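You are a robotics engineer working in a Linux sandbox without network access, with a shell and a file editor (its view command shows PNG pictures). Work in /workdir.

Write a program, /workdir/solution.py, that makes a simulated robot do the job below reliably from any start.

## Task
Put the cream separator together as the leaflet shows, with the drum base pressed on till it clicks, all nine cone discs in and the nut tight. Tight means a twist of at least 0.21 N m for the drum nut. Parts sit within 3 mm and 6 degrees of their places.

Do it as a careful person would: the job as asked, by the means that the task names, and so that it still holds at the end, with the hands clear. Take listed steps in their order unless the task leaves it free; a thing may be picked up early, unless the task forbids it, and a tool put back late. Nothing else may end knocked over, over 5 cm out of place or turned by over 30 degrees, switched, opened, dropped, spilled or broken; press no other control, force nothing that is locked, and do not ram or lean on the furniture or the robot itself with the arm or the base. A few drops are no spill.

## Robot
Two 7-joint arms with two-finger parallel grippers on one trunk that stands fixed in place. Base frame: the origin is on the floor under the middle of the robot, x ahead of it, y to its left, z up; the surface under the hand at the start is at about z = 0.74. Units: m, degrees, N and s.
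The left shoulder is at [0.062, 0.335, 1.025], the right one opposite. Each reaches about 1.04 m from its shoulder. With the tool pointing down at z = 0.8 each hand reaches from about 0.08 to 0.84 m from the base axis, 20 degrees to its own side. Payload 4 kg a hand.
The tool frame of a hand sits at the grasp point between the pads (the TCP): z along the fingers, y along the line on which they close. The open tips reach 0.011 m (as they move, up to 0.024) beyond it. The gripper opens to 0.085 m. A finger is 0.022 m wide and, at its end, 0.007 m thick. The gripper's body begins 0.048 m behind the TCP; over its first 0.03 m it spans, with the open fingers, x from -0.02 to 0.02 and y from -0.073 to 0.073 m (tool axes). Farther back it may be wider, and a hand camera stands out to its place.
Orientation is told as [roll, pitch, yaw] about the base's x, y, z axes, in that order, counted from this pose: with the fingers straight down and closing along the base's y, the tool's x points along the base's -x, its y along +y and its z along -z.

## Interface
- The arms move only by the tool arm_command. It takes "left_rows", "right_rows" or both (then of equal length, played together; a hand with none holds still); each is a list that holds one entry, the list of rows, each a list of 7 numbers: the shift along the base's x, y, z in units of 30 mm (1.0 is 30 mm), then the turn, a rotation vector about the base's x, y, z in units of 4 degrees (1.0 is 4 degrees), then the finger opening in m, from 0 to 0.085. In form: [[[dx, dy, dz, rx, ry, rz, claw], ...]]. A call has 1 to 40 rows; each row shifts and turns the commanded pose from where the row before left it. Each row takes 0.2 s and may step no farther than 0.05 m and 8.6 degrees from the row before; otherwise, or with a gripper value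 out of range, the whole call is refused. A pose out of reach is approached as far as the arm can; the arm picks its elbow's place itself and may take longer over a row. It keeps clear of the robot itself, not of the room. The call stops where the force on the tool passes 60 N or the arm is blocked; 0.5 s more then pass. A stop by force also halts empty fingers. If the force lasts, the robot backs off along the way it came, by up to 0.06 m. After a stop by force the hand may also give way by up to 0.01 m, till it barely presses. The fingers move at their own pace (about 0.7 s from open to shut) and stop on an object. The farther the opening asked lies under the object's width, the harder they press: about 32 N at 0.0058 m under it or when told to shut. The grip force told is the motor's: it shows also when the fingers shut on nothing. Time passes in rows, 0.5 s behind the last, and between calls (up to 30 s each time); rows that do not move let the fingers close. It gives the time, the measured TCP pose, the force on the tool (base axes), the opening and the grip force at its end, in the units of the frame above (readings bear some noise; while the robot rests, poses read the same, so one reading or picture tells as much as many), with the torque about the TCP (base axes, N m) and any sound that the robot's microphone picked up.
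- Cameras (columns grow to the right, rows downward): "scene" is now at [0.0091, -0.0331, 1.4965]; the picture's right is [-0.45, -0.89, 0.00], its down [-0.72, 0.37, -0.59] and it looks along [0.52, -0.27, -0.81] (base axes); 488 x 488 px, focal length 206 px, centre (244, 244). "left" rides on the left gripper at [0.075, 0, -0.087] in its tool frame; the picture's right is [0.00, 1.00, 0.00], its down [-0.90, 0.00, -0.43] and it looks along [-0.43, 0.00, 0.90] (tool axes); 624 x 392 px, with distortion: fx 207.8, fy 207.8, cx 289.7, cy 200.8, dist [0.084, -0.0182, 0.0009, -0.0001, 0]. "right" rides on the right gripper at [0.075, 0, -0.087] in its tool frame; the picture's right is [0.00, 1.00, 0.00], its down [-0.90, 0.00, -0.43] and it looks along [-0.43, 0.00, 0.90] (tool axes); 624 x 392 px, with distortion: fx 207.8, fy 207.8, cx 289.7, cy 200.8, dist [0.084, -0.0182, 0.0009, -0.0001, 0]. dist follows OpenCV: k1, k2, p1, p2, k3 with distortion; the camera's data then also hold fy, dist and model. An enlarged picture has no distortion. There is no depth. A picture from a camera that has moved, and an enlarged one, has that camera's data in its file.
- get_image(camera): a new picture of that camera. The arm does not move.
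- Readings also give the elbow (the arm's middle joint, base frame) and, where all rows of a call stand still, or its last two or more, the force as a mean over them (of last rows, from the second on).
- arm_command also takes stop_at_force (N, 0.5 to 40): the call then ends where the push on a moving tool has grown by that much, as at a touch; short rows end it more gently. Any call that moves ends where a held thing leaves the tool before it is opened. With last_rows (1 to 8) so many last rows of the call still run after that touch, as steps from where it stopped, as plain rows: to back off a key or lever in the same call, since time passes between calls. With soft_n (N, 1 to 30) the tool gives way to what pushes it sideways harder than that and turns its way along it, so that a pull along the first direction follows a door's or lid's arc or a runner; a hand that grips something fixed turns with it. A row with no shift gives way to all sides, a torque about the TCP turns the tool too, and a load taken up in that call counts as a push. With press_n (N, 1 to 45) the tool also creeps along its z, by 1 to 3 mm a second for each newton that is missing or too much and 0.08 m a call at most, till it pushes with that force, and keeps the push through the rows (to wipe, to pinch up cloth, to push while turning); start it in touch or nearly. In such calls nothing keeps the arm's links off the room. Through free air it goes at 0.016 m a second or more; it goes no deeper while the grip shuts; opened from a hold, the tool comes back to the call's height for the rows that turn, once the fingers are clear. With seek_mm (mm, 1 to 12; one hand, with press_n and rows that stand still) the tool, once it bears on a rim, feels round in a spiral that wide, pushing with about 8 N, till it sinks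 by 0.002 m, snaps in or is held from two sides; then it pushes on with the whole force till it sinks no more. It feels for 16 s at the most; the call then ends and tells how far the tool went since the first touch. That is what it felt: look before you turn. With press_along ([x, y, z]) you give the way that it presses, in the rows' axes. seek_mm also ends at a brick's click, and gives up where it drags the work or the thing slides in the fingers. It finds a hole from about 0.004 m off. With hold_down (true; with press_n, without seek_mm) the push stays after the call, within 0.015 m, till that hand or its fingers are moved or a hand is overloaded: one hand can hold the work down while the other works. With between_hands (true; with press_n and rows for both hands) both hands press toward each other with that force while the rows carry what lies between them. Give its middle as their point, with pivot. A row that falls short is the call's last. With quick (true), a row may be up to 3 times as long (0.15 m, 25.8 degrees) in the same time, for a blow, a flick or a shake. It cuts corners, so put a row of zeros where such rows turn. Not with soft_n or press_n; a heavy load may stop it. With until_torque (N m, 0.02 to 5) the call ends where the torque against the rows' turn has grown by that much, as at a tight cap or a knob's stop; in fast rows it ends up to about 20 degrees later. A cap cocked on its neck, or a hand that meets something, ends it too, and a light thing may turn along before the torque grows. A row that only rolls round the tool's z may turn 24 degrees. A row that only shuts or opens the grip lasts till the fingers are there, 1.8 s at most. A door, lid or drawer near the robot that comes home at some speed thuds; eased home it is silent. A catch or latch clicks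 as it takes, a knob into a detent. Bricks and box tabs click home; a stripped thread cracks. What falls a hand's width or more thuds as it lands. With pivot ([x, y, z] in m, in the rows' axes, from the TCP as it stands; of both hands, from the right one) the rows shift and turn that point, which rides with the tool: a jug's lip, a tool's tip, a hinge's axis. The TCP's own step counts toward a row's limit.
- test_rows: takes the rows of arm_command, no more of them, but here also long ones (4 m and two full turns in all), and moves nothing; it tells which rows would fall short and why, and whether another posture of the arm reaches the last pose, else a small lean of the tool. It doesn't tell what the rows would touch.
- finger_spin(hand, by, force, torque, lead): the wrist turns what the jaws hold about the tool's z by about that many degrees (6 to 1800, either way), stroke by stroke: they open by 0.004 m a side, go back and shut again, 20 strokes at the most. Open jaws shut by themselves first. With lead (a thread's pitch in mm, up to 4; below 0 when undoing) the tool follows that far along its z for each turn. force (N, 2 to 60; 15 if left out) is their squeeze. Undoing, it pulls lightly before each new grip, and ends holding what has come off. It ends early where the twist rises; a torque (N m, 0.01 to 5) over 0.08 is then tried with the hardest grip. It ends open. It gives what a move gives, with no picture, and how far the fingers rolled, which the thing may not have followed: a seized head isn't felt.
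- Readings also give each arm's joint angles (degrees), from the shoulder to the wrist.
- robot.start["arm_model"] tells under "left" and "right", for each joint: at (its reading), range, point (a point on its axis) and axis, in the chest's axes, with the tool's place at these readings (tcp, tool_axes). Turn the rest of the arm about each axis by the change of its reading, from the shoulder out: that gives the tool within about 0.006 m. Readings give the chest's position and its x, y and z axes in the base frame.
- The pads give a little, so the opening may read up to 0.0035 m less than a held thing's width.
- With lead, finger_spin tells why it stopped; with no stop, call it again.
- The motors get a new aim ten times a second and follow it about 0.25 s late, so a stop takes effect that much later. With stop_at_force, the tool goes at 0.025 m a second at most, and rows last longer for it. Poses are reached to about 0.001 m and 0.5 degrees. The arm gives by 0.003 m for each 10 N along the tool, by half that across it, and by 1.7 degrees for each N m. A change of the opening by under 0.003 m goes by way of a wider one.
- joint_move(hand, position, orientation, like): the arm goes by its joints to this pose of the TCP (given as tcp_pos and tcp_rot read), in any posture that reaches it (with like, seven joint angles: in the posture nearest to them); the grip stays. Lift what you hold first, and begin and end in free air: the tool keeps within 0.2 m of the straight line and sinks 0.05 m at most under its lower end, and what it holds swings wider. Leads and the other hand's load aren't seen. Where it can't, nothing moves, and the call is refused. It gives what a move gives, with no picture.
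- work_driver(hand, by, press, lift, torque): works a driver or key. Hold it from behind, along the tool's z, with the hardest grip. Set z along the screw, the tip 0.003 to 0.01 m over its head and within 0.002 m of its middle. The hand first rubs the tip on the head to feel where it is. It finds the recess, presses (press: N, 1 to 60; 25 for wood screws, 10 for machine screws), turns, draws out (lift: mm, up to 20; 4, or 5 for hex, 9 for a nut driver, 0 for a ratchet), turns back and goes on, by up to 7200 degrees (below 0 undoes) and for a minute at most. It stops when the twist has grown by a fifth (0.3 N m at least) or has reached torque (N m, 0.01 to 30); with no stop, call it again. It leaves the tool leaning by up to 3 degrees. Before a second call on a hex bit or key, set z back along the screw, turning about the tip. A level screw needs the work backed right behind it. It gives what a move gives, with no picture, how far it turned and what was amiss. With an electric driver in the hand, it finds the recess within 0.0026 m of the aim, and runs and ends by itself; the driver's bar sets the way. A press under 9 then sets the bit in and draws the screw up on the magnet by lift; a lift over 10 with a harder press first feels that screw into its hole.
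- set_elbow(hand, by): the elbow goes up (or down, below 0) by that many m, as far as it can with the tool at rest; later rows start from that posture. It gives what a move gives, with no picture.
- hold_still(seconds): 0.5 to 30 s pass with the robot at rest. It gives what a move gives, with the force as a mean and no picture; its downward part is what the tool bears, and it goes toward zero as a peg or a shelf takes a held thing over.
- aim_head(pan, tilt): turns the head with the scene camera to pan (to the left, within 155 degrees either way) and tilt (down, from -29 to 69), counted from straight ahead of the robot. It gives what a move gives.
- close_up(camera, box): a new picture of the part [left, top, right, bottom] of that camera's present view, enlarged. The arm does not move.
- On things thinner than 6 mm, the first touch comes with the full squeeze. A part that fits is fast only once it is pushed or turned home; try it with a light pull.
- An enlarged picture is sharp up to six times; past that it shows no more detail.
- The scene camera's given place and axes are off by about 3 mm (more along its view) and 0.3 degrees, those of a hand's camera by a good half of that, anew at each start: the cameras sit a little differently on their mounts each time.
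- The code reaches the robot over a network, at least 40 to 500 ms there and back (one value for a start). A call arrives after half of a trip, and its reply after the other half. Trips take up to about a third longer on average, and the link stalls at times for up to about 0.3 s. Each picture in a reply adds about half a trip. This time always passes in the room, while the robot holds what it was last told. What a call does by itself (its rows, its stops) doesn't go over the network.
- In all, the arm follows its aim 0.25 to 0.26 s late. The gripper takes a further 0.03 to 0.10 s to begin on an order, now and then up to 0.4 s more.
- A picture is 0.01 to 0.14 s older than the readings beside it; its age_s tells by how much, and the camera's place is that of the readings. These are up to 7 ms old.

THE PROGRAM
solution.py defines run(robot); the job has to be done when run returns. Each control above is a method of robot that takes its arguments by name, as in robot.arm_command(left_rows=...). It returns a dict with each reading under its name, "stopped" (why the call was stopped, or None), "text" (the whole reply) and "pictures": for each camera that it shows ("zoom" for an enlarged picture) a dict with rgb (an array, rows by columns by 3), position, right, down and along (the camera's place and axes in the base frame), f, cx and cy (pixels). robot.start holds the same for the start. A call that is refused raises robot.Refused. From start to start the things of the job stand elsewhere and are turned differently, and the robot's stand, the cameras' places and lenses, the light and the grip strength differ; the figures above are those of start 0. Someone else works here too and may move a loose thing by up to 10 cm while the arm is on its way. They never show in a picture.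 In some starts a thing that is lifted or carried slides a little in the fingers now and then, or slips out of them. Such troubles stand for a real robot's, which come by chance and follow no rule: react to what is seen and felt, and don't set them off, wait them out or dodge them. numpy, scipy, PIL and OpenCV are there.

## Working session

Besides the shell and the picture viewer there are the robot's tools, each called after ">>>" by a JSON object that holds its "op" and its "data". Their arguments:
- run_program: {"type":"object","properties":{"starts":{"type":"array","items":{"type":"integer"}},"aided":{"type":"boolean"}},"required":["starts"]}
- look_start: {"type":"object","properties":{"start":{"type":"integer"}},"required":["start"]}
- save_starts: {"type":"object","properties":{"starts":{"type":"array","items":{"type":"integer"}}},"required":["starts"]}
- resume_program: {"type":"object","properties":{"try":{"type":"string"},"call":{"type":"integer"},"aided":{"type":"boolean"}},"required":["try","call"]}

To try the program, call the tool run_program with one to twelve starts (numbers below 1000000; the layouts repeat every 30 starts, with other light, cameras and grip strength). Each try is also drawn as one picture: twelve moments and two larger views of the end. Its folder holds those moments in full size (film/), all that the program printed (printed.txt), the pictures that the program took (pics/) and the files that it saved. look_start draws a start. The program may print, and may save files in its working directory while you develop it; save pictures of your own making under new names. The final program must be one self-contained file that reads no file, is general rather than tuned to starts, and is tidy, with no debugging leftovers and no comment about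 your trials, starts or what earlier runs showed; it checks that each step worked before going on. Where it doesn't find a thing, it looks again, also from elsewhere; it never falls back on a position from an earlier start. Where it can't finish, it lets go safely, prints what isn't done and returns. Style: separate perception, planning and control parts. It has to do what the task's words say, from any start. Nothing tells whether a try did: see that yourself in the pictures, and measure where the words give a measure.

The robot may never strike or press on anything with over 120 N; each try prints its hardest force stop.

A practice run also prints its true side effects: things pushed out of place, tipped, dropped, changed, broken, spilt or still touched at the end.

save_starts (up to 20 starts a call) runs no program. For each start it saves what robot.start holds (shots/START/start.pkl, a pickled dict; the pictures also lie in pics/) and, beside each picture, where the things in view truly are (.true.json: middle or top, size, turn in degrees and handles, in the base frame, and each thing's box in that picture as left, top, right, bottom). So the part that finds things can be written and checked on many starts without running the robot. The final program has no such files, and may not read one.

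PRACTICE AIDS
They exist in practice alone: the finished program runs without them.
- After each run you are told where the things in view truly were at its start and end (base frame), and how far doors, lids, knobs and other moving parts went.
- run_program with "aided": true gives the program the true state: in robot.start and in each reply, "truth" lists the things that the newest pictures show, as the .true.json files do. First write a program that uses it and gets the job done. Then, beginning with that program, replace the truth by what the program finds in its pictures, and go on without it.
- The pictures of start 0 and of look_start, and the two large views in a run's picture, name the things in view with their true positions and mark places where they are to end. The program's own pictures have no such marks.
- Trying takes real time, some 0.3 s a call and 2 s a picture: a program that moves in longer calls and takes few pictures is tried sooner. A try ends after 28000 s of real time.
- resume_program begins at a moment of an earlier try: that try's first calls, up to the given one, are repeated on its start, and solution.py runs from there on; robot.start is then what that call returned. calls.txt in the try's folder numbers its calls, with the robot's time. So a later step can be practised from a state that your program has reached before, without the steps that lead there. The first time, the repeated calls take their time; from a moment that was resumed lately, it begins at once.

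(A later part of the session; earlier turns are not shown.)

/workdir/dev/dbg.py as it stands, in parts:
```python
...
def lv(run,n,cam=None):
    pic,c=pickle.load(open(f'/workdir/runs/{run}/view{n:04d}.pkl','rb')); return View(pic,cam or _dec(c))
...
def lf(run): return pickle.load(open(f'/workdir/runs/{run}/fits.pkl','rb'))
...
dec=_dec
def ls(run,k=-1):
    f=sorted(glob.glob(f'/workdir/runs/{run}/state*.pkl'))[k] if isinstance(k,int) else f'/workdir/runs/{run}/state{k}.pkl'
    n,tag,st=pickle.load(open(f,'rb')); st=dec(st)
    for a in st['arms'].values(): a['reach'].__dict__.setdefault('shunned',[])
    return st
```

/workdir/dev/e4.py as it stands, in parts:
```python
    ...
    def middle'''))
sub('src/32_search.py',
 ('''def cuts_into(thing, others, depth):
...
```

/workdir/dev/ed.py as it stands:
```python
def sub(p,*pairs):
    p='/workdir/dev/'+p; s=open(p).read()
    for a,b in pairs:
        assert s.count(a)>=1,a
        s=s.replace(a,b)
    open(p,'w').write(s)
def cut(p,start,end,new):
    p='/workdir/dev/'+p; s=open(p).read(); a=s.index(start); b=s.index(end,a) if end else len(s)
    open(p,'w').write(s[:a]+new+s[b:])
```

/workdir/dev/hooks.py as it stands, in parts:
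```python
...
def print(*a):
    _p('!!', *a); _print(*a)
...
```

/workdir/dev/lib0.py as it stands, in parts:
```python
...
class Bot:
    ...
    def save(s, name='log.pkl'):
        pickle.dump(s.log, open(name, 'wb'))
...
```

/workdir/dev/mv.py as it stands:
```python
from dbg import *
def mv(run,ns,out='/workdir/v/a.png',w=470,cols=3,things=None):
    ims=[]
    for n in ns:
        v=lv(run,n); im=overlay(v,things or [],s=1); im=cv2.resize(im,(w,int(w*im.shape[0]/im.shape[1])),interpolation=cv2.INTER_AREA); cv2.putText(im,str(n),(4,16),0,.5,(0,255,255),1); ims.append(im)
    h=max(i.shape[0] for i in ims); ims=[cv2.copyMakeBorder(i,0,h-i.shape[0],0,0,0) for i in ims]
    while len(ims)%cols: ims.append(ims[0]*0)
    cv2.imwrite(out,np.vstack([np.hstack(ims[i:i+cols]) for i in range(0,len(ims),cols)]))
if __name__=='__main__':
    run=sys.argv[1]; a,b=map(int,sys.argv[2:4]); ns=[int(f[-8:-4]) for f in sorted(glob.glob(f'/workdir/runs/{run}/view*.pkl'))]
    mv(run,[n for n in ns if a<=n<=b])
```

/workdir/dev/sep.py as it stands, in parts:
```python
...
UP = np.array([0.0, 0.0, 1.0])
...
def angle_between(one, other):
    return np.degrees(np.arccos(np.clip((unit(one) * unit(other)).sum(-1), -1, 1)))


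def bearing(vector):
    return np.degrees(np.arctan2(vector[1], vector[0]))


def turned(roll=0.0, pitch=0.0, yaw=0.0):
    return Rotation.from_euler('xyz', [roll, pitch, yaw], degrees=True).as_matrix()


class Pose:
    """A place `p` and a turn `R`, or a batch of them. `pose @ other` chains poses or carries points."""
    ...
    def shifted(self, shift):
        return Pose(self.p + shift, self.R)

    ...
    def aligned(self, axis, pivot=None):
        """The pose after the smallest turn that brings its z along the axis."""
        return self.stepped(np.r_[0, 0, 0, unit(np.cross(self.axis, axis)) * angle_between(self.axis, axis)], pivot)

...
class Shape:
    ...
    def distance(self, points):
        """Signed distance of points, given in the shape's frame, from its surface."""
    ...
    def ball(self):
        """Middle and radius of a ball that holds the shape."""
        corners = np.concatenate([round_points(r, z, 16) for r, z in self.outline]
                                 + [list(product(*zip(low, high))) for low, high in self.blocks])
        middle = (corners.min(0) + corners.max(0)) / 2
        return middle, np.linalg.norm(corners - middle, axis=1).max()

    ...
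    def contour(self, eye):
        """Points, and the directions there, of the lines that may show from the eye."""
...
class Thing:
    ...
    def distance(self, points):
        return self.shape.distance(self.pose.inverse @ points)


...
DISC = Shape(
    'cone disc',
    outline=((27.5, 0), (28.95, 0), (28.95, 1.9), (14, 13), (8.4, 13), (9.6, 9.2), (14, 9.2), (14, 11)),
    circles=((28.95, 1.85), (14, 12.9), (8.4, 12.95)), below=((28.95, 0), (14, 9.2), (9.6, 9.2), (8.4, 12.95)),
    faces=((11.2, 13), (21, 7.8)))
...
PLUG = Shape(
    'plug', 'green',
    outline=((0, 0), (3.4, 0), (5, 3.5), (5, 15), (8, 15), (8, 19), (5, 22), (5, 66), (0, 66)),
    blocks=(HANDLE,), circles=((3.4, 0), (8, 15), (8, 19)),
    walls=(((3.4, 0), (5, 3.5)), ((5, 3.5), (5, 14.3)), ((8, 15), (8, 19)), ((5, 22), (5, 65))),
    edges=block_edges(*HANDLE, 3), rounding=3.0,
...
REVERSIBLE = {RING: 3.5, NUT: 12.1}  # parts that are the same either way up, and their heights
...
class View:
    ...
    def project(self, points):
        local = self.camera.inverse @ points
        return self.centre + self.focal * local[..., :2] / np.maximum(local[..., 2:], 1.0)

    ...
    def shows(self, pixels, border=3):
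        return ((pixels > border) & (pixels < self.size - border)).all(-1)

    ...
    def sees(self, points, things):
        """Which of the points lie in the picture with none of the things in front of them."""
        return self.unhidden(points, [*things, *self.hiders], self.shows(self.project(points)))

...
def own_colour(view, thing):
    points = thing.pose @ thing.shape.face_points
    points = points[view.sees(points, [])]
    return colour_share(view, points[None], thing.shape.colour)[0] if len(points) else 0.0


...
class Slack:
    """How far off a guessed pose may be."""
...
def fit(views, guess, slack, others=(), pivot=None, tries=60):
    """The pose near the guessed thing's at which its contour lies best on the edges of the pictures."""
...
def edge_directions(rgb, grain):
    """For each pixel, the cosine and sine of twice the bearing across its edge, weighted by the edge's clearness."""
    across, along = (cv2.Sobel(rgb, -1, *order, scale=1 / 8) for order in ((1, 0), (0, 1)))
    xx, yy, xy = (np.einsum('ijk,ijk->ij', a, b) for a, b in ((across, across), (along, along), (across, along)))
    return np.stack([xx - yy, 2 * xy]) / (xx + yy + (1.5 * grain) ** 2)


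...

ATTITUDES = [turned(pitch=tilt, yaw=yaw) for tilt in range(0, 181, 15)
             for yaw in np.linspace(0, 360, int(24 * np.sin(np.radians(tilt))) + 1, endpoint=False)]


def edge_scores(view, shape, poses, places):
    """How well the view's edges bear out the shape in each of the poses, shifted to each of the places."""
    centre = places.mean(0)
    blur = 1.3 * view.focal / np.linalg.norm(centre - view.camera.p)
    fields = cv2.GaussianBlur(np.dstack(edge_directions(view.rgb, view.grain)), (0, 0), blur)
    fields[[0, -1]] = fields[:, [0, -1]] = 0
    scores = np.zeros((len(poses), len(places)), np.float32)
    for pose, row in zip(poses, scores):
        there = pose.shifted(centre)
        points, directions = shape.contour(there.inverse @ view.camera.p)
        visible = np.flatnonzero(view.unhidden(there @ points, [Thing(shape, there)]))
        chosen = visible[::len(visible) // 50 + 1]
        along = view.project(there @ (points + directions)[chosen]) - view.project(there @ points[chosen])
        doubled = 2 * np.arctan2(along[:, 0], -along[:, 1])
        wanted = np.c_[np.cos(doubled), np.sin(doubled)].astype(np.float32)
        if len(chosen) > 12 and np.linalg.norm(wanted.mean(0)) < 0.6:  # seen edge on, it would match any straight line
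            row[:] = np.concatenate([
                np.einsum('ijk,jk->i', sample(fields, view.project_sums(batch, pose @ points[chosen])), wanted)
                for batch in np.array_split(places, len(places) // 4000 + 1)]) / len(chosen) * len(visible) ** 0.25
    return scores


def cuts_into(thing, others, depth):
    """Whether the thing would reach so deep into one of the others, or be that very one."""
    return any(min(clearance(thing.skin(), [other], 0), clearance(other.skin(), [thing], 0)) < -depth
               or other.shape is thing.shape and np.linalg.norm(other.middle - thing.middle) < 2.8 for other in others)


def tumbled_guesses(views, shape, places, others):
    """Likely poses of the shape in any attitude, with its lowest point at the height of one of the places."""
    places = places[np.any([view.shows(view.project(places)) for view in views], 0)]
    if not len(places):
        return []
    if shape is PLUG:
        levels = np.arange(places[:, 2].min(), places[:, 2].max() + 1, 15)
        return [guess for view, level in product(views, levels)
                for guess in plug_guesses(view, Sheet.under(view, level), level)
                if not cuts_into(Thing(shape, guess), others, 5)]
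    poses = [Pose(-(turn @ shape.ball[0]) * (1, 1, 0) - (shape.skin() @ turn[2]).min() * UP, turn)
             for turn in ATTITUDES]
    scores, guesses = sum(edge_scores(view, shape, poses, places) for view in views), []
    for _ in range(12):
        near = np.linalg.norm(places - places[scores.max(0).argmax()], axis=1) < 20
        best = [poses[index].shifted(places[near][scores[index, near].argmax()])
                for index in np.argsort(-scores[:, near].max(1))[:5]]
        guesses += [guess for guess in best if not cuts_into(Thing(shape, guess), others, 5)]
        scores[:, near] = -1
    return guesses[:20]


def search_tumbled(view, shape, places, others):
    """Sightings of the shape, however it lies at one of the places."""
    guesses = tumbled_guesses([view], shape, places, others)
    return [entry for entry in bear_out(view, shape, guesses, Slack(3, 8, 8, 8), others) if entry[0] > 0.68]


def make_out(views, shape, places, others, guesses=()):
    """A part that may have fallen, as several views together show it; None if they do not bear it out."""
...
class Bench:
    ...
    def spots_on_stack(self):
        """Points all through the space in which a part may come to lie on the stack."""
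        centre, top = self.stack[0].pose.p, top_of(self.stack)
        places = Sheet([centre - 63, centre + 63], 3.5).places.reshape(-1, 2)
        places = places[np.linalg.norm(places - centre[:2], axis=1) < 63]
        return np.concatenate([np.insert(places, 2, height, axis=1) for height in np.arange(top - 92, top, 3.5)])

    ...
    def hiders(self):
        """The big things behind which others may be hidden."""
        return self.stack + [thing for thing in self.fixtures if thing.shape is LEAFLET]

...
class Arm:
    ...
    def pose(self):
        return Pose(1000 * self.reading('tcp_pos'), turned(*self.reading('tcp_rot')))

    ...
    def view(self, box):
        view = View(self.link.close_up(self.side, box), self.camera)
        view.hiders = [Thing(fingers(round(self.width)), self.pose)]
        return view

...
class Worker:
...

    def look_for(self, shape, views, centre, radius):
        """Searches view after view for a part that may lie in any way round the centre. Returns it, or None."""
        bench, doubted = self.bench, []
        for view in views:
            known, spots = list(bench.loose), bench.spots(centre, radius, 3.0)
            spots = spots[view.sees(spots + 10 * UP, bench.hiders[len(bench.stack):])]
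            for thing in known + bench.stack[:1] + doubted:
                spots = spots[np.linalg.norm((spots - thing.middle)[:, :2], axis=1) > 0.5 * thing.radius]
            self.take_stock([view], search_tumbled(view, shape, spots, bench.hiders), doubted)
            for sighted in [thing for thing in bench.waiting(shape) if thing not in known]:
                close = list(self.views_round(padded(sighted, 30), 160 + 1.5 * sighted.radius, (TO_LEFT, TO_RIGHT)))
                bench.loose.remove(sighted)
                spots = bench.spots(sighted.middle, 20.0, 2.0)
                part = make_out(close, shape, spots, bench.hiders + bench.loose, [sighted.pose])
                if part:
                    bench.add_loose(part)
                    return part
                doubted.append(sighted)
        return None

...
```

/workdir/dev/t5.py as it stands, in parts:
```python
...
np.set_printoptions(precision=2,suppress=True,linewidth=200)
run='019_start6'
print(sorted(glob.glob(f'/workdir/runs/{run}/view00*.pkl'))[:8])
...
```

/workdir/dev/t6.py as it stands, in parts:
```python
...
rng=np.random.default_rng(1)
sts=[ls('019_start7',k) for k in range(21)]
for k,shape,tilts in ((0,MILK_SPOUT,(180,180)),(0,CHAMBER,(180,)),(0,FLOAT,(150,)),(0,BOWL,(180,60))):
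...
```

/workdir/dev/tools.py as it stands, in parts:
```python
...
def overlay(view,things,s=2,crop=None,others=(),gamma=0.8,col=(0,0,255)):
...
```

```bash
cd /workdir/dev; grep -n "DROP\|checkpoint\|!!" /workdir/runs/022_start12/log.txt | cut -c1-150; python3 mv.py 022_start12 127 149
```

```text
41:== checkpoint 31 drum base
47:!! DROP drum base row 15 of 19 (400.7,-140.4,871.0 t0.0 h-2.7)
49:!! Setback: the drum base left the fingers.
51:== checkpoint 38 drum base
68:!! Setback: the left arm did not get there: out of reach.
69:== checkpoint 51 drum base
146:== checkpoint 99 sealing ring
167:== checkpoint 117 cone disc
173:!! DROP cone disc row 20 of 25 (422.8,-120.6,919.0 t0.0 h-2.7)
175:!! Setback: the cone disc left the fingers.
178:== checkpoint 125 cone disc
286:!! Setback: the cone disc does not go in.
288:== checkpoint 162 cone disc
301:!! Setback: the cone disc does not go in.
303:== checkpoint 173 cone disc
375:!! Setback: the fingers did not feel the cone disc.
378:== checkpoint 204 cone disc
484:!! Setback: the cone disc does not go in.
486:== checkpoint 240 cone disc
497:!! Setback: the cone disc has shifted in the fingers.
499:== checkpoint 249 cone disc
501:!! Setback: the cone disc left the fingers.
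502: !! GAVE UP cone disc
```

View /workdir/v/a.png

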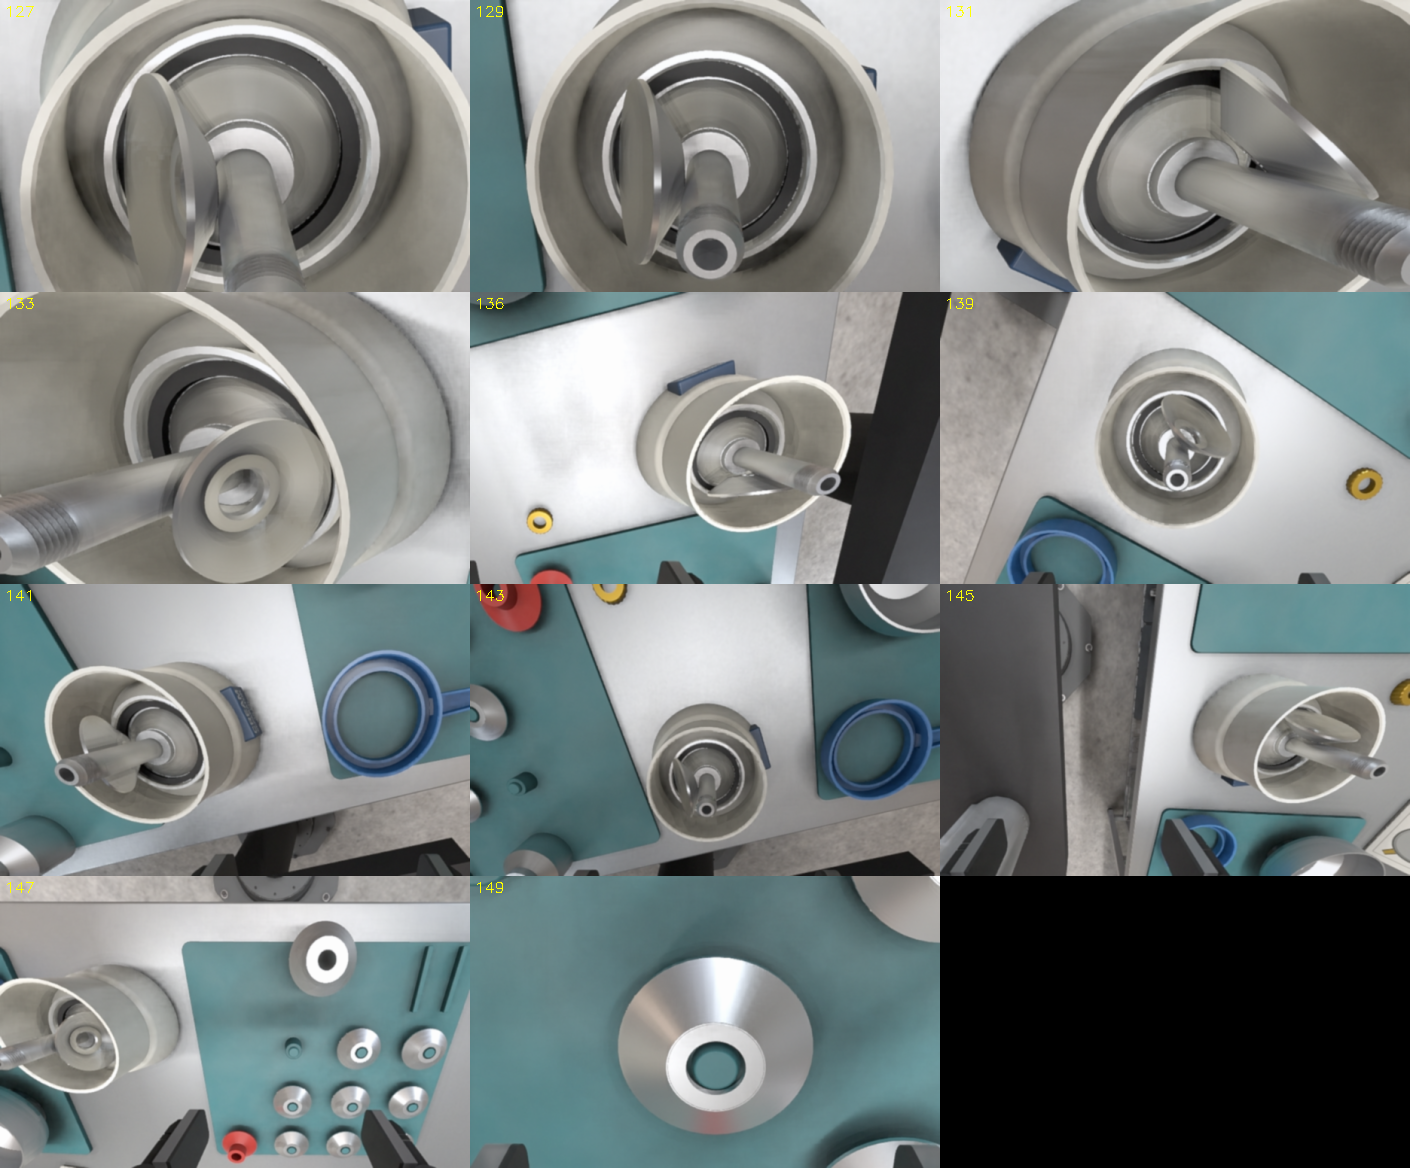

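```bash
cd /workdir/dev; cat t9.py; sed -n 178,240p /workdir/runs/022_start12/log.txt | grep fit | cut -c1-170
```

```text
from dbg import *
import time
R='021_start11'
st=ls(R,'0101'); b=st['bench']; c=b.stack[0].pose.p
g=np.arange(-63,64,3.5); P=np.array([(x,y,z) for x in g for y in g for z in np.arange(64,top_of(b.stack)-740,3.5) if np.hypot(x,y)<63])+c; print(len(P))
for ns in ((103,105,107,110),(112,114,116)):
    V=[lv(R,n) for n in ns]; t=time.time(); G=tumbled_guesses(V,DISC,P,b.stack); print(time.time()-t,[ps(x) for x in G[:6]])
    t=time.time(); p=make_out(V,DISC,P,b.stack); print(time.time()-t,p and (ps(p.pose),p.middle, fit(V,p,Slack(1,1,1),b.stack).match))
V=[lv(R,n) for n in (706,708)]; st=ls(R,'0693'); b=st['bench']
t=time.time(); p=make_out(V,DISC,b.spots(np.array([611.,-173]),20.,2.),b.stack+b.loose); print(time.time()-t,p and ps(p.pose),fit(V,p,Slack(1,1,1),b.stack).match)
   fit locate_on_stack [127] cone disc (416.5,-175.2,811.3 t1.8 h-92.7) step [ 2.5  1.  -2.9  1.3 -1.2  0. ] m0.53 s0.82
   fit locate_on_stack [127, 129] cone disc (415.2,-175.4,812.1 t2.7 h-92.7) step [ 1.2  0.7 -2.1  1.  -2.5 -0. ] m0.57 s0.81
   fit locate_on_stack [127, 129, 131] cone disc (415.4,-175.3,812.8 t2.6 h-92.7) step [ 1.4  0.8 -1.5  1.1 -2.4 -0. ] m0.49 s0.82
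   fit locate_on_stack [127, 129, 131, 133] cone disc (413.6,-175.2,810.5 t3.0 h-92.7) step [-0.3  1.  -3.7  2.9  1.  -0. ] m0.47 s0.82
   fit locate_on_stack [127, 129, 131, 133] cone disc (414.2,-176.3,804.5 t1.4 h-92.7) step [ 0.2 -0.1 -9.7 -0.3  1.4 -0. ] m0.65 s0.47
   fit locate_on_stack [127, 129, 131, 133] cone disc (415.4,-175.3,811.2 t5.9 h-92.6) step [  1.5   0.9 -13.    2.3  -5.4   0. ] m0.46 s0.82
   fit locate_on_stack [127, 129, 131, 133] cone disc (418.0,-176.4,835.8 t6.5 h-92.8) step [ 4.  -0.3 -3.4 -5.9 -2.9  0.1] m0.22 s0.81
   fit locate_on_stack [127, 129, 131, 133] cone disc (410.7,-173.4,883.6 t4.5 h-92.7) step [-3.3  2.8 -2.6 -3.7  2.5 -0.1] m0.17 s0.65
   fit locate_on_stack [127, 129, 131, 133] cone disc (414.0,-176.4,804.1 t1.4 h-92.5) step [-0.1 -0.1 -0.4 -0.4 -0.2  0.2] m0.61 s0.47
   fit make_out [136, 139, 141] cone disc (413.6,-179.9,807.8 t14.7 h101.9) step [-0.7  1.8 -4.8  0.6  7.1 -2.6] m0.66 s0.58
   fit make_out [136, 139, 141] cone disc (413.8,-176.4,805.5 t1.8 h101.1) step [ 0.2  3.5 -2.3 12.4 -3.5 -0. ] m0.79 s0.59
   fit make_out [136, 139, 141] cone disc (414.3,-176.4,806.6 t0.5 h51.5) step [ 1.5  5.  -6.  12.3 -9.4  0. ] m0.81 s0.59
   fit make_out [136, 139, 141] cone disc (414.2,-176.4,806.5 t0.7 h51.5) step [-0.1  0.1 -0.1  0.2  0.   0. ] m0.80 s0.57
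   fit make_out [136, 139, 141] cone disc (414.2,-176.3,806.4 t0.8 h0.0) step [ 0.3  0.3 -2.2  0.8 -0.   0. ] m0.81 s0.58
   fit make_out [136, 139, 141] cone disc (414.2,-176.3,806.5 t0.8 h0.0) step [ 0.  -0.   0.1  0.  -0.1 -0. ] m0.83 s0.59
   fit make_out [136, 139, 141] cone disc (413.7,-175.9,807.2 t4.5 h-51.3) step [ 0.9 -0.6 -5.3 -8.4 -6.3  0.2] m0.78 s0.69
   fit make_out [136, 139, 141] cone disc (414.2,-176.2,806.5 t1.2 h-51.3) step [ 0.5 -0.4 -0.7 -2.2 -2.8 -0.1] m0.82 s0.61
   fit make_out [136, 139, 141] cone disc (444.4,-193.0,857.2 t52.8 h-32.7) step [ 0.1 -2.1 -0.9 -4.7 -5.5  2.9] m0.40 s0.83
   fit make_out [136, 139, 141] cone disc (444.3,-193.1,857.2 t52.6 h-32.7) step [-0.  -0.1  0.  -0.1 -0.2 -0.1] m0.40 s0.83
   fit make_out [136, 139, 141] cone disc (443.9,-195.7,863.8 t131.0 h-31.0) step [ 1.6 -2.7 -1.6  0.8  4.2  2.4] m0.34 s0.94
   fit make_out [136, 139, 141] cone disc (443.0,-195.8,864.5 t132.8 h-31.2) step [-0.8 -0.1  0.7 -0.6 -1.8 -0.6] m0.36 s0.94
   fit make_out [136, 139, 141] cone disc (442.8,-190.9,855.8 t120.6 h-9.9) step [ 2.3  0.5  0.2  0.8 -0.8 -3. ] m0.36 s0.87
   fit make_out [136, 139, 141] cone disc (442.8,-190.9,855.8 t120.6 h-9.9) step [-0.  -0.  -0.   0.  -0.  -0.1] m0.36 s0.87
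   fit make_out [136, 139, 141] cone disc (446.5,-187.1,854.4 t65.8 h-17.6) step [-0.5 -1.7 -0.2  2.2  5.4 -1.4] m0.45 s0.85
   fit make_out [136, 139, 141] cone disc (446.5,-187.2,854.5 t65.9 h-17.6) step [-0.  -0.1  0.1  0.   0.1  0. ] m0.46 s0.85
   fit make_out [136, 139, 141] cone disc (443.8,-193.1,854.6 t63.2 h-47.9) step [ 1.9  3.6 -0.   0.1  4.6  9.9] m0.41 s0.86
   fit make_out [136, 139, 141] cone disc (443.7,-193.0,854.6 t63.4 h-47.7) step [-0.1  0.1  0.   0.   0.2  0.4] m0.40 s0.87
   fit make_out [136, 139, 141] cone disc (418.9,-183.5,821.3 t9.2 h0.2) step [-2.   3.5 -1.3  9.   2.1  0. ] m0.49 s0.85
   fit make_out [136, 139, 141] cone disc (418.9,-183.5,821.3 t9.8 h0.2) step [-0.1 -0.  -0.   0.7 -0.1 -0.1] m0.50 s0.85
   fit make_out [136, 139, 141] cone disc (418.4,-187.9,830.6 t13.2 h-53.5) step [-1.4  1.3  0.6  1.2 -8.7 -3.8] m0.44 s0.91
   fit make_out [136, 139, 141] cone disc (418.4,-187.9,830.7 t13.1 h-53.6) step [ 0.   0.   0.1 -0.1 -0.3 -0.1] m0.46 s0.91
   fit make_out [136, 139, 141] cone disc (418.5,-188.1,831.0 t14.3 h-102.4) step [ 0.7  0.9  1.  -0.4  2.1  1. ] m0.44 s0.91
   fit make_out [136, 139, 141] cone disc (418.5,-187.9,830.9 t13.3 h-102.3) step [ 0.   0.1 -0.1 -0.9  0.4  0.2] m0.44 s0.91
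   fit make_out [136, 139, 141] cone disc (430.1,-189.9,836.9 t160.6 h76.4) step [ 1.8  2.5 -1.9 -2.8  5.  -2. ] m0.36 s0.88
   fit make_out [136, 139, 141] cone disc (430.1,-189.9,836.9 t160.5 h76.4) step [ 0.1  0.  -0.  -0.   0.1 -0.1] m0.36 s0.88
   fit make_out [136, 139, 141] cone disc (417.0,-191.8,825.1 t12.4 h49.8) step [ 0.6  0.1 -4.9  7.2  2.  -3. ] m0.41 s0.83
   fit make_out [136, 139, 141] cone disc (417.0,-191.8,825.1 t12.4 h49.7) step [ 0.   0.  -0.   0.4  0.1 -0.2] m0.42 s0.83
   fit make_out [136, 139, 141] cone disc (421.9,-190.6,827.2 t59.5 h-67.2) step [-0.4  1.7 -2.9 -0.9  0.8  3.2] m0.43 s0.87
   fit make_out [136, 139, 141] cone disc (422.0,-190.8,827.3 t59.9 h-66.8) step [ 0.1 -0.1  0.1  0.2  0.4  0.8] m0.42 s0.86
   fit make_out [136, 139, 141] cone disc (437.3,-185.5,837.0 t57.9 h-32.8) step [ 3.5 -1.6  6.9 -2.1 -1.1  3.4] m0.36 s0.91
   fit make_out [136, 139, 141] cone disc (437.3,-185.5,837.1 t57.8 h-32.7) step [ 0.   0.   0.1 -0.1 -0.1  0.2] m0.36 s0.91
   fit make_out [136, 139, 141] cone disc (421.4,-195.6,836.9 t77.3 h-74.1) step [-1.4 -4.   3.8  2.1  1.1  3.2] m0.42 s1.00
   fit make_out [136, 139, 141] cone disc (421.3,-195.5,837.0 t77.2 h-74.0) step [-0.   0.   0.1 -0.1 -0.   0.1] m0.42 s1.00
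   fit make_out [136, 139, 141] cone disc (425.8,-195.8,830.4 t53.3 h-84.5) step [ 1.8 -0.3  0.3 -6.8 -0.   2.1] m0.41 s0.81
   fit make_out [136, 139, 141] cone disc (425.7,-195.8,830.4 t53.1 h-84.5) step [-0.  -0.  -0.  -0.2 -0.   0. ] m0.41 s0.81
   fit make_out [136, 139, 141] cone disc (421.8,-200.1,834.4 t61.1 h-51.0) step [ 0.9 -3.5  0.8  0.7  1.   1. ] m0.34 s0.87
   fit make_out [136, 139, 141] cone disc (421.8,-200.2,834.6 t61.1 h-50.9) step [-0.  -0.1  0.2 -0.   0.1  0.3] m0.35 s0.86
   fit make_out [136, 139, 141] cone disc (413.5,-210.3,854.9 t65.9 h-84.7) step [ 0.1 -0.9 -3.2  5.7  1.6  3.2] m0.39 s0.90
   fit make_out [136, 139, 141] cone disc (413.5,-210.3,854.9 t65.9 h-84.7) step [ 0.   0.  -0.   0.1  0.   0. ] m0.39 s0.90
   fit still_there [143] top disc (619.1,-39.7,767.1 t0.2 h0.0) step [-1.5 -0.   0.2 -0.4 -0.   0. ] m0.97 s0.52
   fit still_there [143] cone disc (534.4,47.3,767.5 t0.3 h-0.0) step [ 2.6 -1.7  0.7 -0.4  0.1 -0. ] m0.97 s0.53
   fit still_there [143] drum hood (344.0,76.2,747.6 t0.4 h-0.0) step [ 3.1 -0.5 -0.8 -0.4 -0.  -0. ] m0.95 s0.42
```

```bash
cd /workdir/dev; cat > t11.py <<'E'
from mv import *
import sep
R='022_start12'
st=ls(R,'0125'); b=st['bench']; P=b.spots_on_stack()
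A=[lv(R,n) for n in (127,129,131,133)]; B=[lv(R,n) for n in (136,139,141)]
mid=np.array([420,-159,834.])
best=None
for tilt in (70,85,100):
    Rm=Pose().aligned(turned(yaw=bearing(b.stack[0].pose.p-mid))@np.array([np.sin(np.radians(tilt)),0,np.cos(np.radians(tilt))])).R
    f=fit(A+B,Thing(DISC,Pose(mid-Rm@DISC.ball[0],Rm)),Slack(3,3,6,6),b.stack,tries=200); print(ps(f.pose),f.match,f.seen)
    if best is None or f.match>best.match: best=f
T=Thing(DISC,best.pose)
for v in A+B:
    f=fit([v],T,Slack(.5,.5,.5),b.stack); print(round(f.match,2),round(f.seen,2),own_colour(v,T))
pickle.dump((best.pose.p,best.pose.R),open('/workdir/v/wedge12.pkl','wb'))
ims=[overlay(v,[T],crop=350,others=b.stack) for v in A+B]; ims.append(ims[0]*0)
cv2.imwrite('/workdir/v/a.png',np.vstack([np.hstack(ims[:4]),np.hstack(ims[4:])]))
E
python3 t11.py
```

```text
(418.2,-152.9,834.3) tilt 70.1 hd -10.4 0.22322322322322322 0.7845303867403315
(421.7,-153.5,833.6) tilt 87.8 hd -21.1 0.197327852004111 0.569060773480663
(417.1,-151.8,837.7) tilt 107.7 hd -12.7 0.8104575163398693 0.9078341013824884
0.94 0.55 1.0
0.86 0.48 1.0
0.8 0.45 1.0
0.9 0.91 1.0
0.83 0.39 1.0
0.79 0.85 1.0
0.73 0.53 1.0
```

View /workdir/v/a.png

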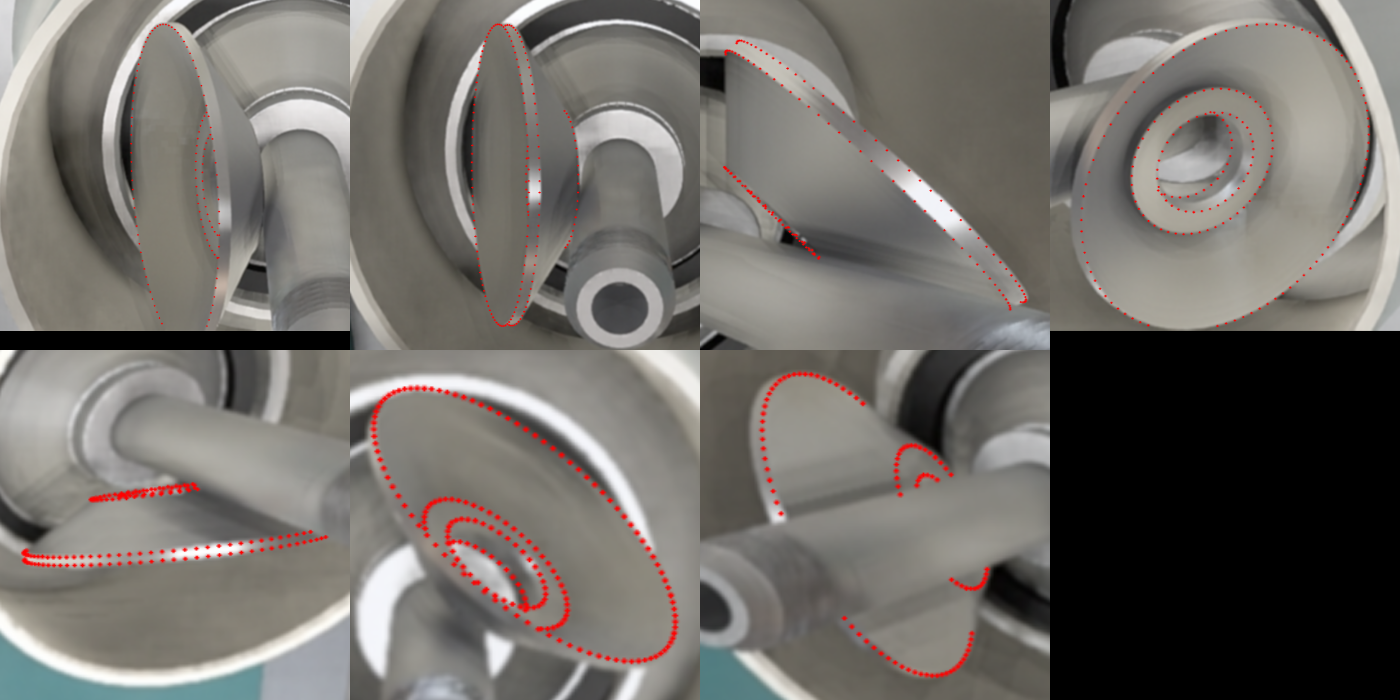

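```bash
cd /workdir/dev; python3 - <<'E'
from ed import *
sub('src/32_search.py',
('''def edge_scores(view, shape, poses, places):
    """How well the view's edges bear out the shape in each of the poses, shifted to each of the places."""
    centre = places.mean(0)
    blur = 1.3 * view.focal / np.linalg.norm(centre - view.camera.p)
    fields = cv2.GaussianBlur(np.dstack(edge_directions(view.rgb, view.grain)), (0, 0), blur)
    fields[[0, -1]] = fields[:, [0, -1]] = 0
''','''def strange_edges(view, known, blur):
    """The directions of those edges of the view that the known things do not account for."""
    fields, taken = np.dstack(edge_directions(view.rgb, view.grain)), np.zeros(view.rgb.shape[:2], np.uint8)
    for thing in known:
        if thing.shape.circles:
            points, directions = thing.shape.contour(thing.pose.inverse @ view.camera.p)
            strokes = np.stack([view.project(thing.pose @ (points + side * directions)) for side in (-2.5, 2.5)], 1)
            strokes = strokes[view.sees(thing.pose @ points, known)].astype(np.int32)
            cv2.polylines(taken, list(strokes), False, 1, int(blur) + 3)
    fields = cv2.GaussianBlur(fields * (1 - taken[..., None]), (0, 0), blur)
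    fields[[0, -1]] = fields[:, [0, -1]] = 0
    return fields


def edge_scores(view, shape, poses, places, known):
    """How well the view's edges bear out the shape in each of the poses, shifted to each of the places."""
    centre = places.mean(0)
    fields = strange_edges(view, known, 1.3 * view.focal / np.linalg.norm(centre - view.camera.p))
'''),
("sum(edge_scores(view, shape, poses, places) for view in views)","sum(edge_scores(view, shape, poses, places, others) for view in views)"))
E
cat > t12.py <<'E'
from mv import *
import sep
cases=[('022_start12','0125',(127,129,131,133),(136,139,141),(417.1,-151.8,837.7)),('022_start12','0173',(175,186,190,192),(194,196,199),(417.1,-151.8,837.7)),('022_start12','0204',(206,208,210,213),(215,217,219),(417.1,-151.8,837.7)),
 ('021_start11','0101',(103,105,107,110),(112,114,116),None)]
for R,s,a,bb,tr in cases:
    st=ls(R,s); b=st['bench']; P=b.spots_on_stack()
    A=[lv(R,n) for n in a if n!=175]; B=[lv(R,n) for n in bb]
    for name,V in (('A',A),('B',B),('AB',A+B)):
        t=time.time(); G=tumbled_guesses(V,DISC,P,b.stack); t1=time.time()-t
        p=make_out(V,DISC,P,b.stack)
        print(R,s,name,f'{t1:.1f}s {time.time()-t-t1:.1f}s',p and ps(p.pose),p and [(i,round(np.linalg.norm(g.p-p.pose.p)),round(angle_between(g.axis,p.pose.axis))) for i,g in enumerate(G) if np.linalg.norm(g.p-p.pose.p)<12 and angle_between(g.axis,p.pose.axis)<25],flush=True)
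E
python3 t12.py
```

```text
022_start12 0125 A 12.0s 16.2s None None
022_start12 0125 B 8.7s 12.1s (414.1,-183.3,817.2) tilt 6.8 hd 102.2 [(5, 2, 9)]
022_start12 0125 AB 23.9s 34.6s None None
022_start12 0173 A 9.9s 10.8s None None
022_start12 0173 B 9.9s 12.9s (420.4,-151.9,837.8) tilt 109.8 hd 61.6 [(16, 2, 13)]
022_start12 0173 AB 17.5s 26.5s (420.3,-152.1,837.4) tilt 108.7 hd 60.9 [(5, 6, 14)]
022_start12 0204 A 14.2s 18.1s (420.3,-152.0,837.1) tilt 108.4 hd 61.4 [(0, 2, 14), (3, 5, 7), (4, 5, 14)]
022_start12 0204 B 9.7s 10.9s None None
022_start12 0204 AB 21.5s 31.5s (420.3,-152.0,837.1) tilt 108.4 hd 64.3 [(0, 1, 9), (1, 8, 14), (2, 3, 7), (3, 5, 14)]
021_start11 0101 A 13.9s 15.8s None None
021_start11 0101 B 8.7s 11.4s (561.5,-252.6,840.8) tilt 29.2 hd -88.0 [(10, 2, 6)]
021_start11 0101 AB 20.8s 24.5s (561.4,-252.8,840.7) tilt 28.8 hd -88.1 [(0, 2, 6), (2, 3, 16), (3, 2, 9)]
```

```bash
cd /workdir/dev; nproc; cat > t13.py <<'E'
from mv import *
import sep
cases=[('022_start12','0125',(127,129,131,133),(136,139,141),(417.1,-151.8,837.7)),('022_start12','0173',(186,190,192),(194,196,199),(420.3,-152.0,837.1)),('022_start12','0204',(206,208,210,213),(215,217,219),(420.3,-152.0,837.1)),
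 ('021_start11','0101',(103,105,107,110),(112,114,116),(561.4,-252.8,840.7))]
out=[]
shape=DISC
poses = [Pose(-(turn @ shape.ball[0]) * (1, 1, 0) - (shape.skin() @ turn[2]).min() * UP, turn) for turn in ATTITUDES]
for R,s,a,bb,tr in cases:
    st=ls(R,s); b=st['bench']; P=b.spots_on_stack()
    V=[lv(R,n) for n in a+bb]
    np.save(f'/workdir/v/sc_{R}_{s}.npy',np.array([edge_scores(v,DISC,poses,P,b.stack) for v in V]).astype(np.float16))
E
time python3 t13.py
cat > t14.py <<'E'
from mv import *
exec(open('t13.py').read().split('for R,s')[0])
for R,s,a,bb,tr in cases:
    st=ls(R,s); b=st['bench']; P=b.spots_on_stack()
    S=np.load(f'/workdir/v/sc_{R}_{s}.npy').astype(np.float32)
    tt=107.7 if '12' in R else 29
    def guesses(sc,k=40):
        G=[]
        skin=shape.skin()[::3]
        for pose,row in zip(poses,sc):
            top=np.argpartition(-row,k)[:k]
            pts=P[top][:,None]+pose@skin
            d=np.min([t.distance(pts).min(1) for t in b.stack],0)
            ok=top[(d>-4)&(d<4)]
            if len(ok): i=ok[row[ok].argmax()]; G.append((row[i],pose.shifted(P[i])))
        G.sort(key=lambda g:-g[0]); K=[]
        for _,g in G:
            if not any(np.linalg.norm(g.p-o.p)<8 and angle_between(g.axis,o.axis)<20 for o in K): K.append(g)
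        return K
    def rank(K): return [i for i,g in enumerate(K) if np.linalg.norm(g.p-tr)<9 and abs(g.tilt-tt)<16][:3]
    n=len(a)
    print(R,s,'single',[rank(guesses(x)) for x in S])
    print('   sum A',rank(guesses(S[:n].sum(0))),'B',rank(guesses(S[n:].sum(0))),'AB',rank(guesses(S.sum(0))), 'pos',rank(guesses(np.maximum(S,0).sum(0))),'sq',rank(guesses((np.maximum(S,0)**2).sum(0))),'sqB',rank(guesses((np.maximum(S[n:],0)**2).sum(0))),flush=True)
E
time python3 t14.py
```

```text
2
022_start12 0125 single [[], [86], [], [0, 9], [], [], []]
   sum A [6, 10, 75] B [77] AB [9, 36] pos [9, 39] sq [4, 47] sqB [102]
022_start12 0173 single [[26], [], [], [18], [], [22]]
   sum A [17] B [19, 24, 35] AB [3, 21] pos [3, 18, 114] sq [4, 15] sqB [11, 24]
022_start12 0204 single [[7, 31], [17], [56], [9], [], [], []]
   sum A [0, 1, 6] B [39] AB [0, 1, 30] pos [0, 1, 26] sq [0, 2, 50] sqB [99]
021_start11 0101 single [[], [], [], [74], [22], [], [6]]
   sum A [24] B [2, 25] AB [0, 8] pos [0, 8] sq [23] sqB [25, 113]
real	1m21.149s
user	1m38.769s
sys	0m6.424s

real	0m9.605s
user	0m9.157s
sys	0m0.643s
```

```bash
cd /workdir/dev; cp sep.py /workdir/v/sep_old.py; python3 - <<'E'
from ed import *
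cut('src/32_search.py',"    poses = [Pose(-(turn @ shape.ball[0])","def search_tumbled",'''    poses = Pose(-(ATTITUDES @ shape.ball[0]) * (1, 1, 0) - (ATTITUDES[:, 2] @ shape.skin().T).min(1)[:, None] * UP,
                 ATTITUDES)
    scores = sum(edge_scores(view, shape, poses, places, others) for view in views)
    tops = np.argsort(-scores, axis=1)[:, :60]
    turns, spots = np.repeat(np.arange(len(tops)), tops.shape[1]), tops.ravel()
    worth, poses = scores[turns, spots], poses[turns].shifted(places[spots])
    skins = poses.p[:, None] + shape.skin()[::len(shape.skin()) // 60 + 1] @ poses.R.transpose(0, 2, 1)
    for other in others:
        near = np.flatnonzero(np.linalg.norm(poses.p - other.middle, axis=1) < other.radius + 2 * shape.ball[1])
        worth[near[other.distance(skins[near]).min(1) < -4]] = 0
    guesses = []
    while len(guesses) < 16 and worth.max() > 0:
        guesses.append(poses[worth.argmax()])
        apart = np.linalg.norm(poses.p - guesses[-1].p, axis=1)
        worth[apart < 15] *= 0.93
        worth[(apart < 8) & (angle_between(poses.axis, guesses[-1].axis) < 20)] = 0
    return guesses


''')
sub('src/32_search.py',('''ATTITUDES = [turned(pitch=tilt, yaw=yaw) for tilt in range(0, 181, 15)
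             for yaw in np.linspace(0, 360, int(24 * np.sin(np.radians(tilt))) + 1, endpoint=False)]''',
'''ATTITUDES = np.array([turned(pitch=tilt, yaw=yaw) for tilt in range(0, 181, 15)
                      for yaw in np.linspace(0, 360, int(24 * np.sin(np.radians(tilt))) + 1, endpoint=False)])'''),
("scores = np.zeros((len(poses), len(places)), np.float32)","scores = np.zeros((len(poses.p), len(places)), np.float32)"))
E
git -C /workdir status >/dev/null 2>&1; cat > t15.py <<'E'
from mv import *
import sep,re
def old_guesses(views, shape, places, others):
    places = places[np.any([view.shows(view.project(places)) for view in views], 0)]
    poses = Pose(-(ATTITUDES @ shape.ball[0]) * (1, 1, 0) - (ATTITUDES[:, 2] @ shape.skin().T).min(1)[:, None] * UP, ATTITUDES)
    scores, guesses = sum(edge_scores(view, shape, poses, places,[]) for view in views), []
    for _ in range(12):
        near = np.linalg.norm(places - places[scores.max(0).argmax()], axis=1) < 20
        best = [poses[index].shifted(places[near][scores[index, near].argmax()]) for index in np.argsort(-scores[:, near].max(1))[:5]]
        guesses += [guess for guess in best if not cuts_into(Thing(shape, guess), others, 5)]
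        scores[:, near] = -1
    return guesses[:20]
for R in ('019_start6','019_start7','021_start10','021_start11','022_start13'):
    F=lf(R); ns=[int(f[-8:-4]) for f in sorted(glob.glob(f'/workdir/runs/{R}/view*.pkl'))]; ss=[int(f[-8:-4]) for f in sorted(glob.glob(f'/workdir/runs/{R}/state*.pkl'))]
    seen={}
    for f in F:
        if 'look_for' in f['where'] and len(f['views'])==2:
            k=tuple(f['views'])
            if k not in seen or f['match']>seen[k]['match']: seen[k]=f
    for k,f in seen.items():
        shape=dec(f['guess']).shape; T=Thing(shape,dec(f['pose']))
        if f['match']<0.6 or shape is PLUG: continue
        n=max(x for x in ns if x<k[0]); st=ls(R,'%04d'%max(x for x in ss if x<n)); b=st['bench']; v=lv(R,n)
        spots=b.spots(T.middle+(40,30,0),170.,3.); spots=spots[v.sees(spots+10*UP,b.hiders[len(b.stack):])]
        for t in b.loose+b.stack[:1]:
            if np.linalg.norm(t.middle-T.middle)>10: spots=spots[np.linalg.norm((spots-t.middle)[:,:2],axis=1)>.5*t.radius]
        def rank(K): return [i for i,g in enumerate(K) if np.linalg.norm(g@shape.ball[0]-T.middle)<12 and (angle_between(g.axis,T.pose.axis)<22 or shape in REVERSIBLE)][:3]
        t=time.time(); a=rank(tumbled_guesses([v],shape,spots,b.hiders)); t=time.time()-t
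        V=[lv(R,x) for x in k]; oth=b.hiders+[x for x in b.loose if np.linalg.norm(x.middle-T.middle)>10]; sp=b.spots(T.middle,20.,2.)
        print(R,n,shape.name,ps(T.pose),'wide new',a,f'{t:.1f}s old',rank(old_guesses([v],shape,spots,b.hiders)),'close new',rank(tumbled_guesses(V,shape,sp,oth)),'old',rank(old_guesses(V,shape,sp,oth)),flush=True)
E
time python3 t15.py
```

```text
021_start10 41 drum base (377.3,-57.5,745.2) tilt 7.8 hd -0.0 wide new [3] 2.1s old [15, 18] close new [0, 1, 2] old [0, 1, 2]
021_start10 162 cone disc (617.5,-26.3,748.2) tilt 0.1 hd -0.1 wide new [0, 3] 1.0s old [0, 2] close new [0, 4, 7] old [0, 4]
021_start10 177 cone disc (618.4,-29.2,748.3) tilt 0.1 hd -102.7 wide new [1, 10] 1.4s old [] close new [0, 3, 5] old [0, 4]
021_start10 227 cone disc (571.2,-27.5,748.2) tilt 0.1 hd -102.9 wide new [1] 1.3s old [2] close new [0, 5, 7] old [0, 4]
021_start10 337 drum hood (432.8,148.0,748.1) tilt 0.0 hd 0.0 wide new [0, 3, 4] 1.9s old [0] close new [0, 10] old [0, 3, 4]
021_start10 363 drum nut (362.6,51.8,757.2) tilt 157.1 hd -129.6 wide new [0, 1, 2] 1.1s old [0, 1, 2] close new [0, 1, 2] old [0, 1, 2]
021_start10 398 milk spout (368.3,-160.5,739.4) tilt 0.3 hd -108.2 wide new [] 3.0s old [] close new [] old []
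021_start10 427 cream spout (403.2,-511.9,748.0) tilt 0.1 hd 54.3 wide new [] 2.9s old [] close new [2] old [6]
021_start10 474 float (491.7,3.7,748.2) tilt 0.2 hd 0.0 wide new [1, 3, 5] 1.3s old [] close new [0, 1, 2] old [0, 1, 2]
021_start11 38 drum base (394.1,-319.8,740.3) tilt 0.0 hd -0.0 wide new [0, 7] 1.9s old [0, 2] close new [0, 1, 2] old [0, 2, 3]
021_start11 353 cone disc (681.7,-59.3,765.2) tilt 0.0 hd 102.3 wide new [7, 13] 0.8s old [] close new [1, 5, 6] old [5, 6, 7]
021_start11 604 cone disc (599.0,32.7,764.9) tilt 0.2 hd 0.0 wide new [12] 1.1s old [] close new [1, 5, 9] old [2, 3, 5]
021_start11 704 cone disc (611.4,-173.5,761.5) tilt 179.8 hd -180.0 wide new [0, 5, 9] 0.8s old [0, 1, 2] close new [0, 11] old [0, 1, 2]
022_start13 73 cream spout (443.7,-524.7,748.1) tilt 0.2 hd -148.5 wide new [] 2.7s old [] close new [5] old [3]
022_start13 115 float chamber (522.8,-163.3,793.0) tilt 116.4 hd 111.0 wide new [1, 2, 5] 1.8s old [1, 2, 3] close new [1] old [1]
022_start13 130 float chamber (537.1,-162.9,790.3) tilt 123.9 hd 113.9 wide new [1, 3, 6] 2.0s old [2] close new [] old []
022_start13 149 float chamber (543.7,-174.1,789.2) tilt 140.6 hd 89.2 wide new [1, 7] 1.5s old [0, 2] close new [1, 3, 6] old [2, 3]
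real	1m38.435s
user	1m44.087s
sys	0m4.595s
```

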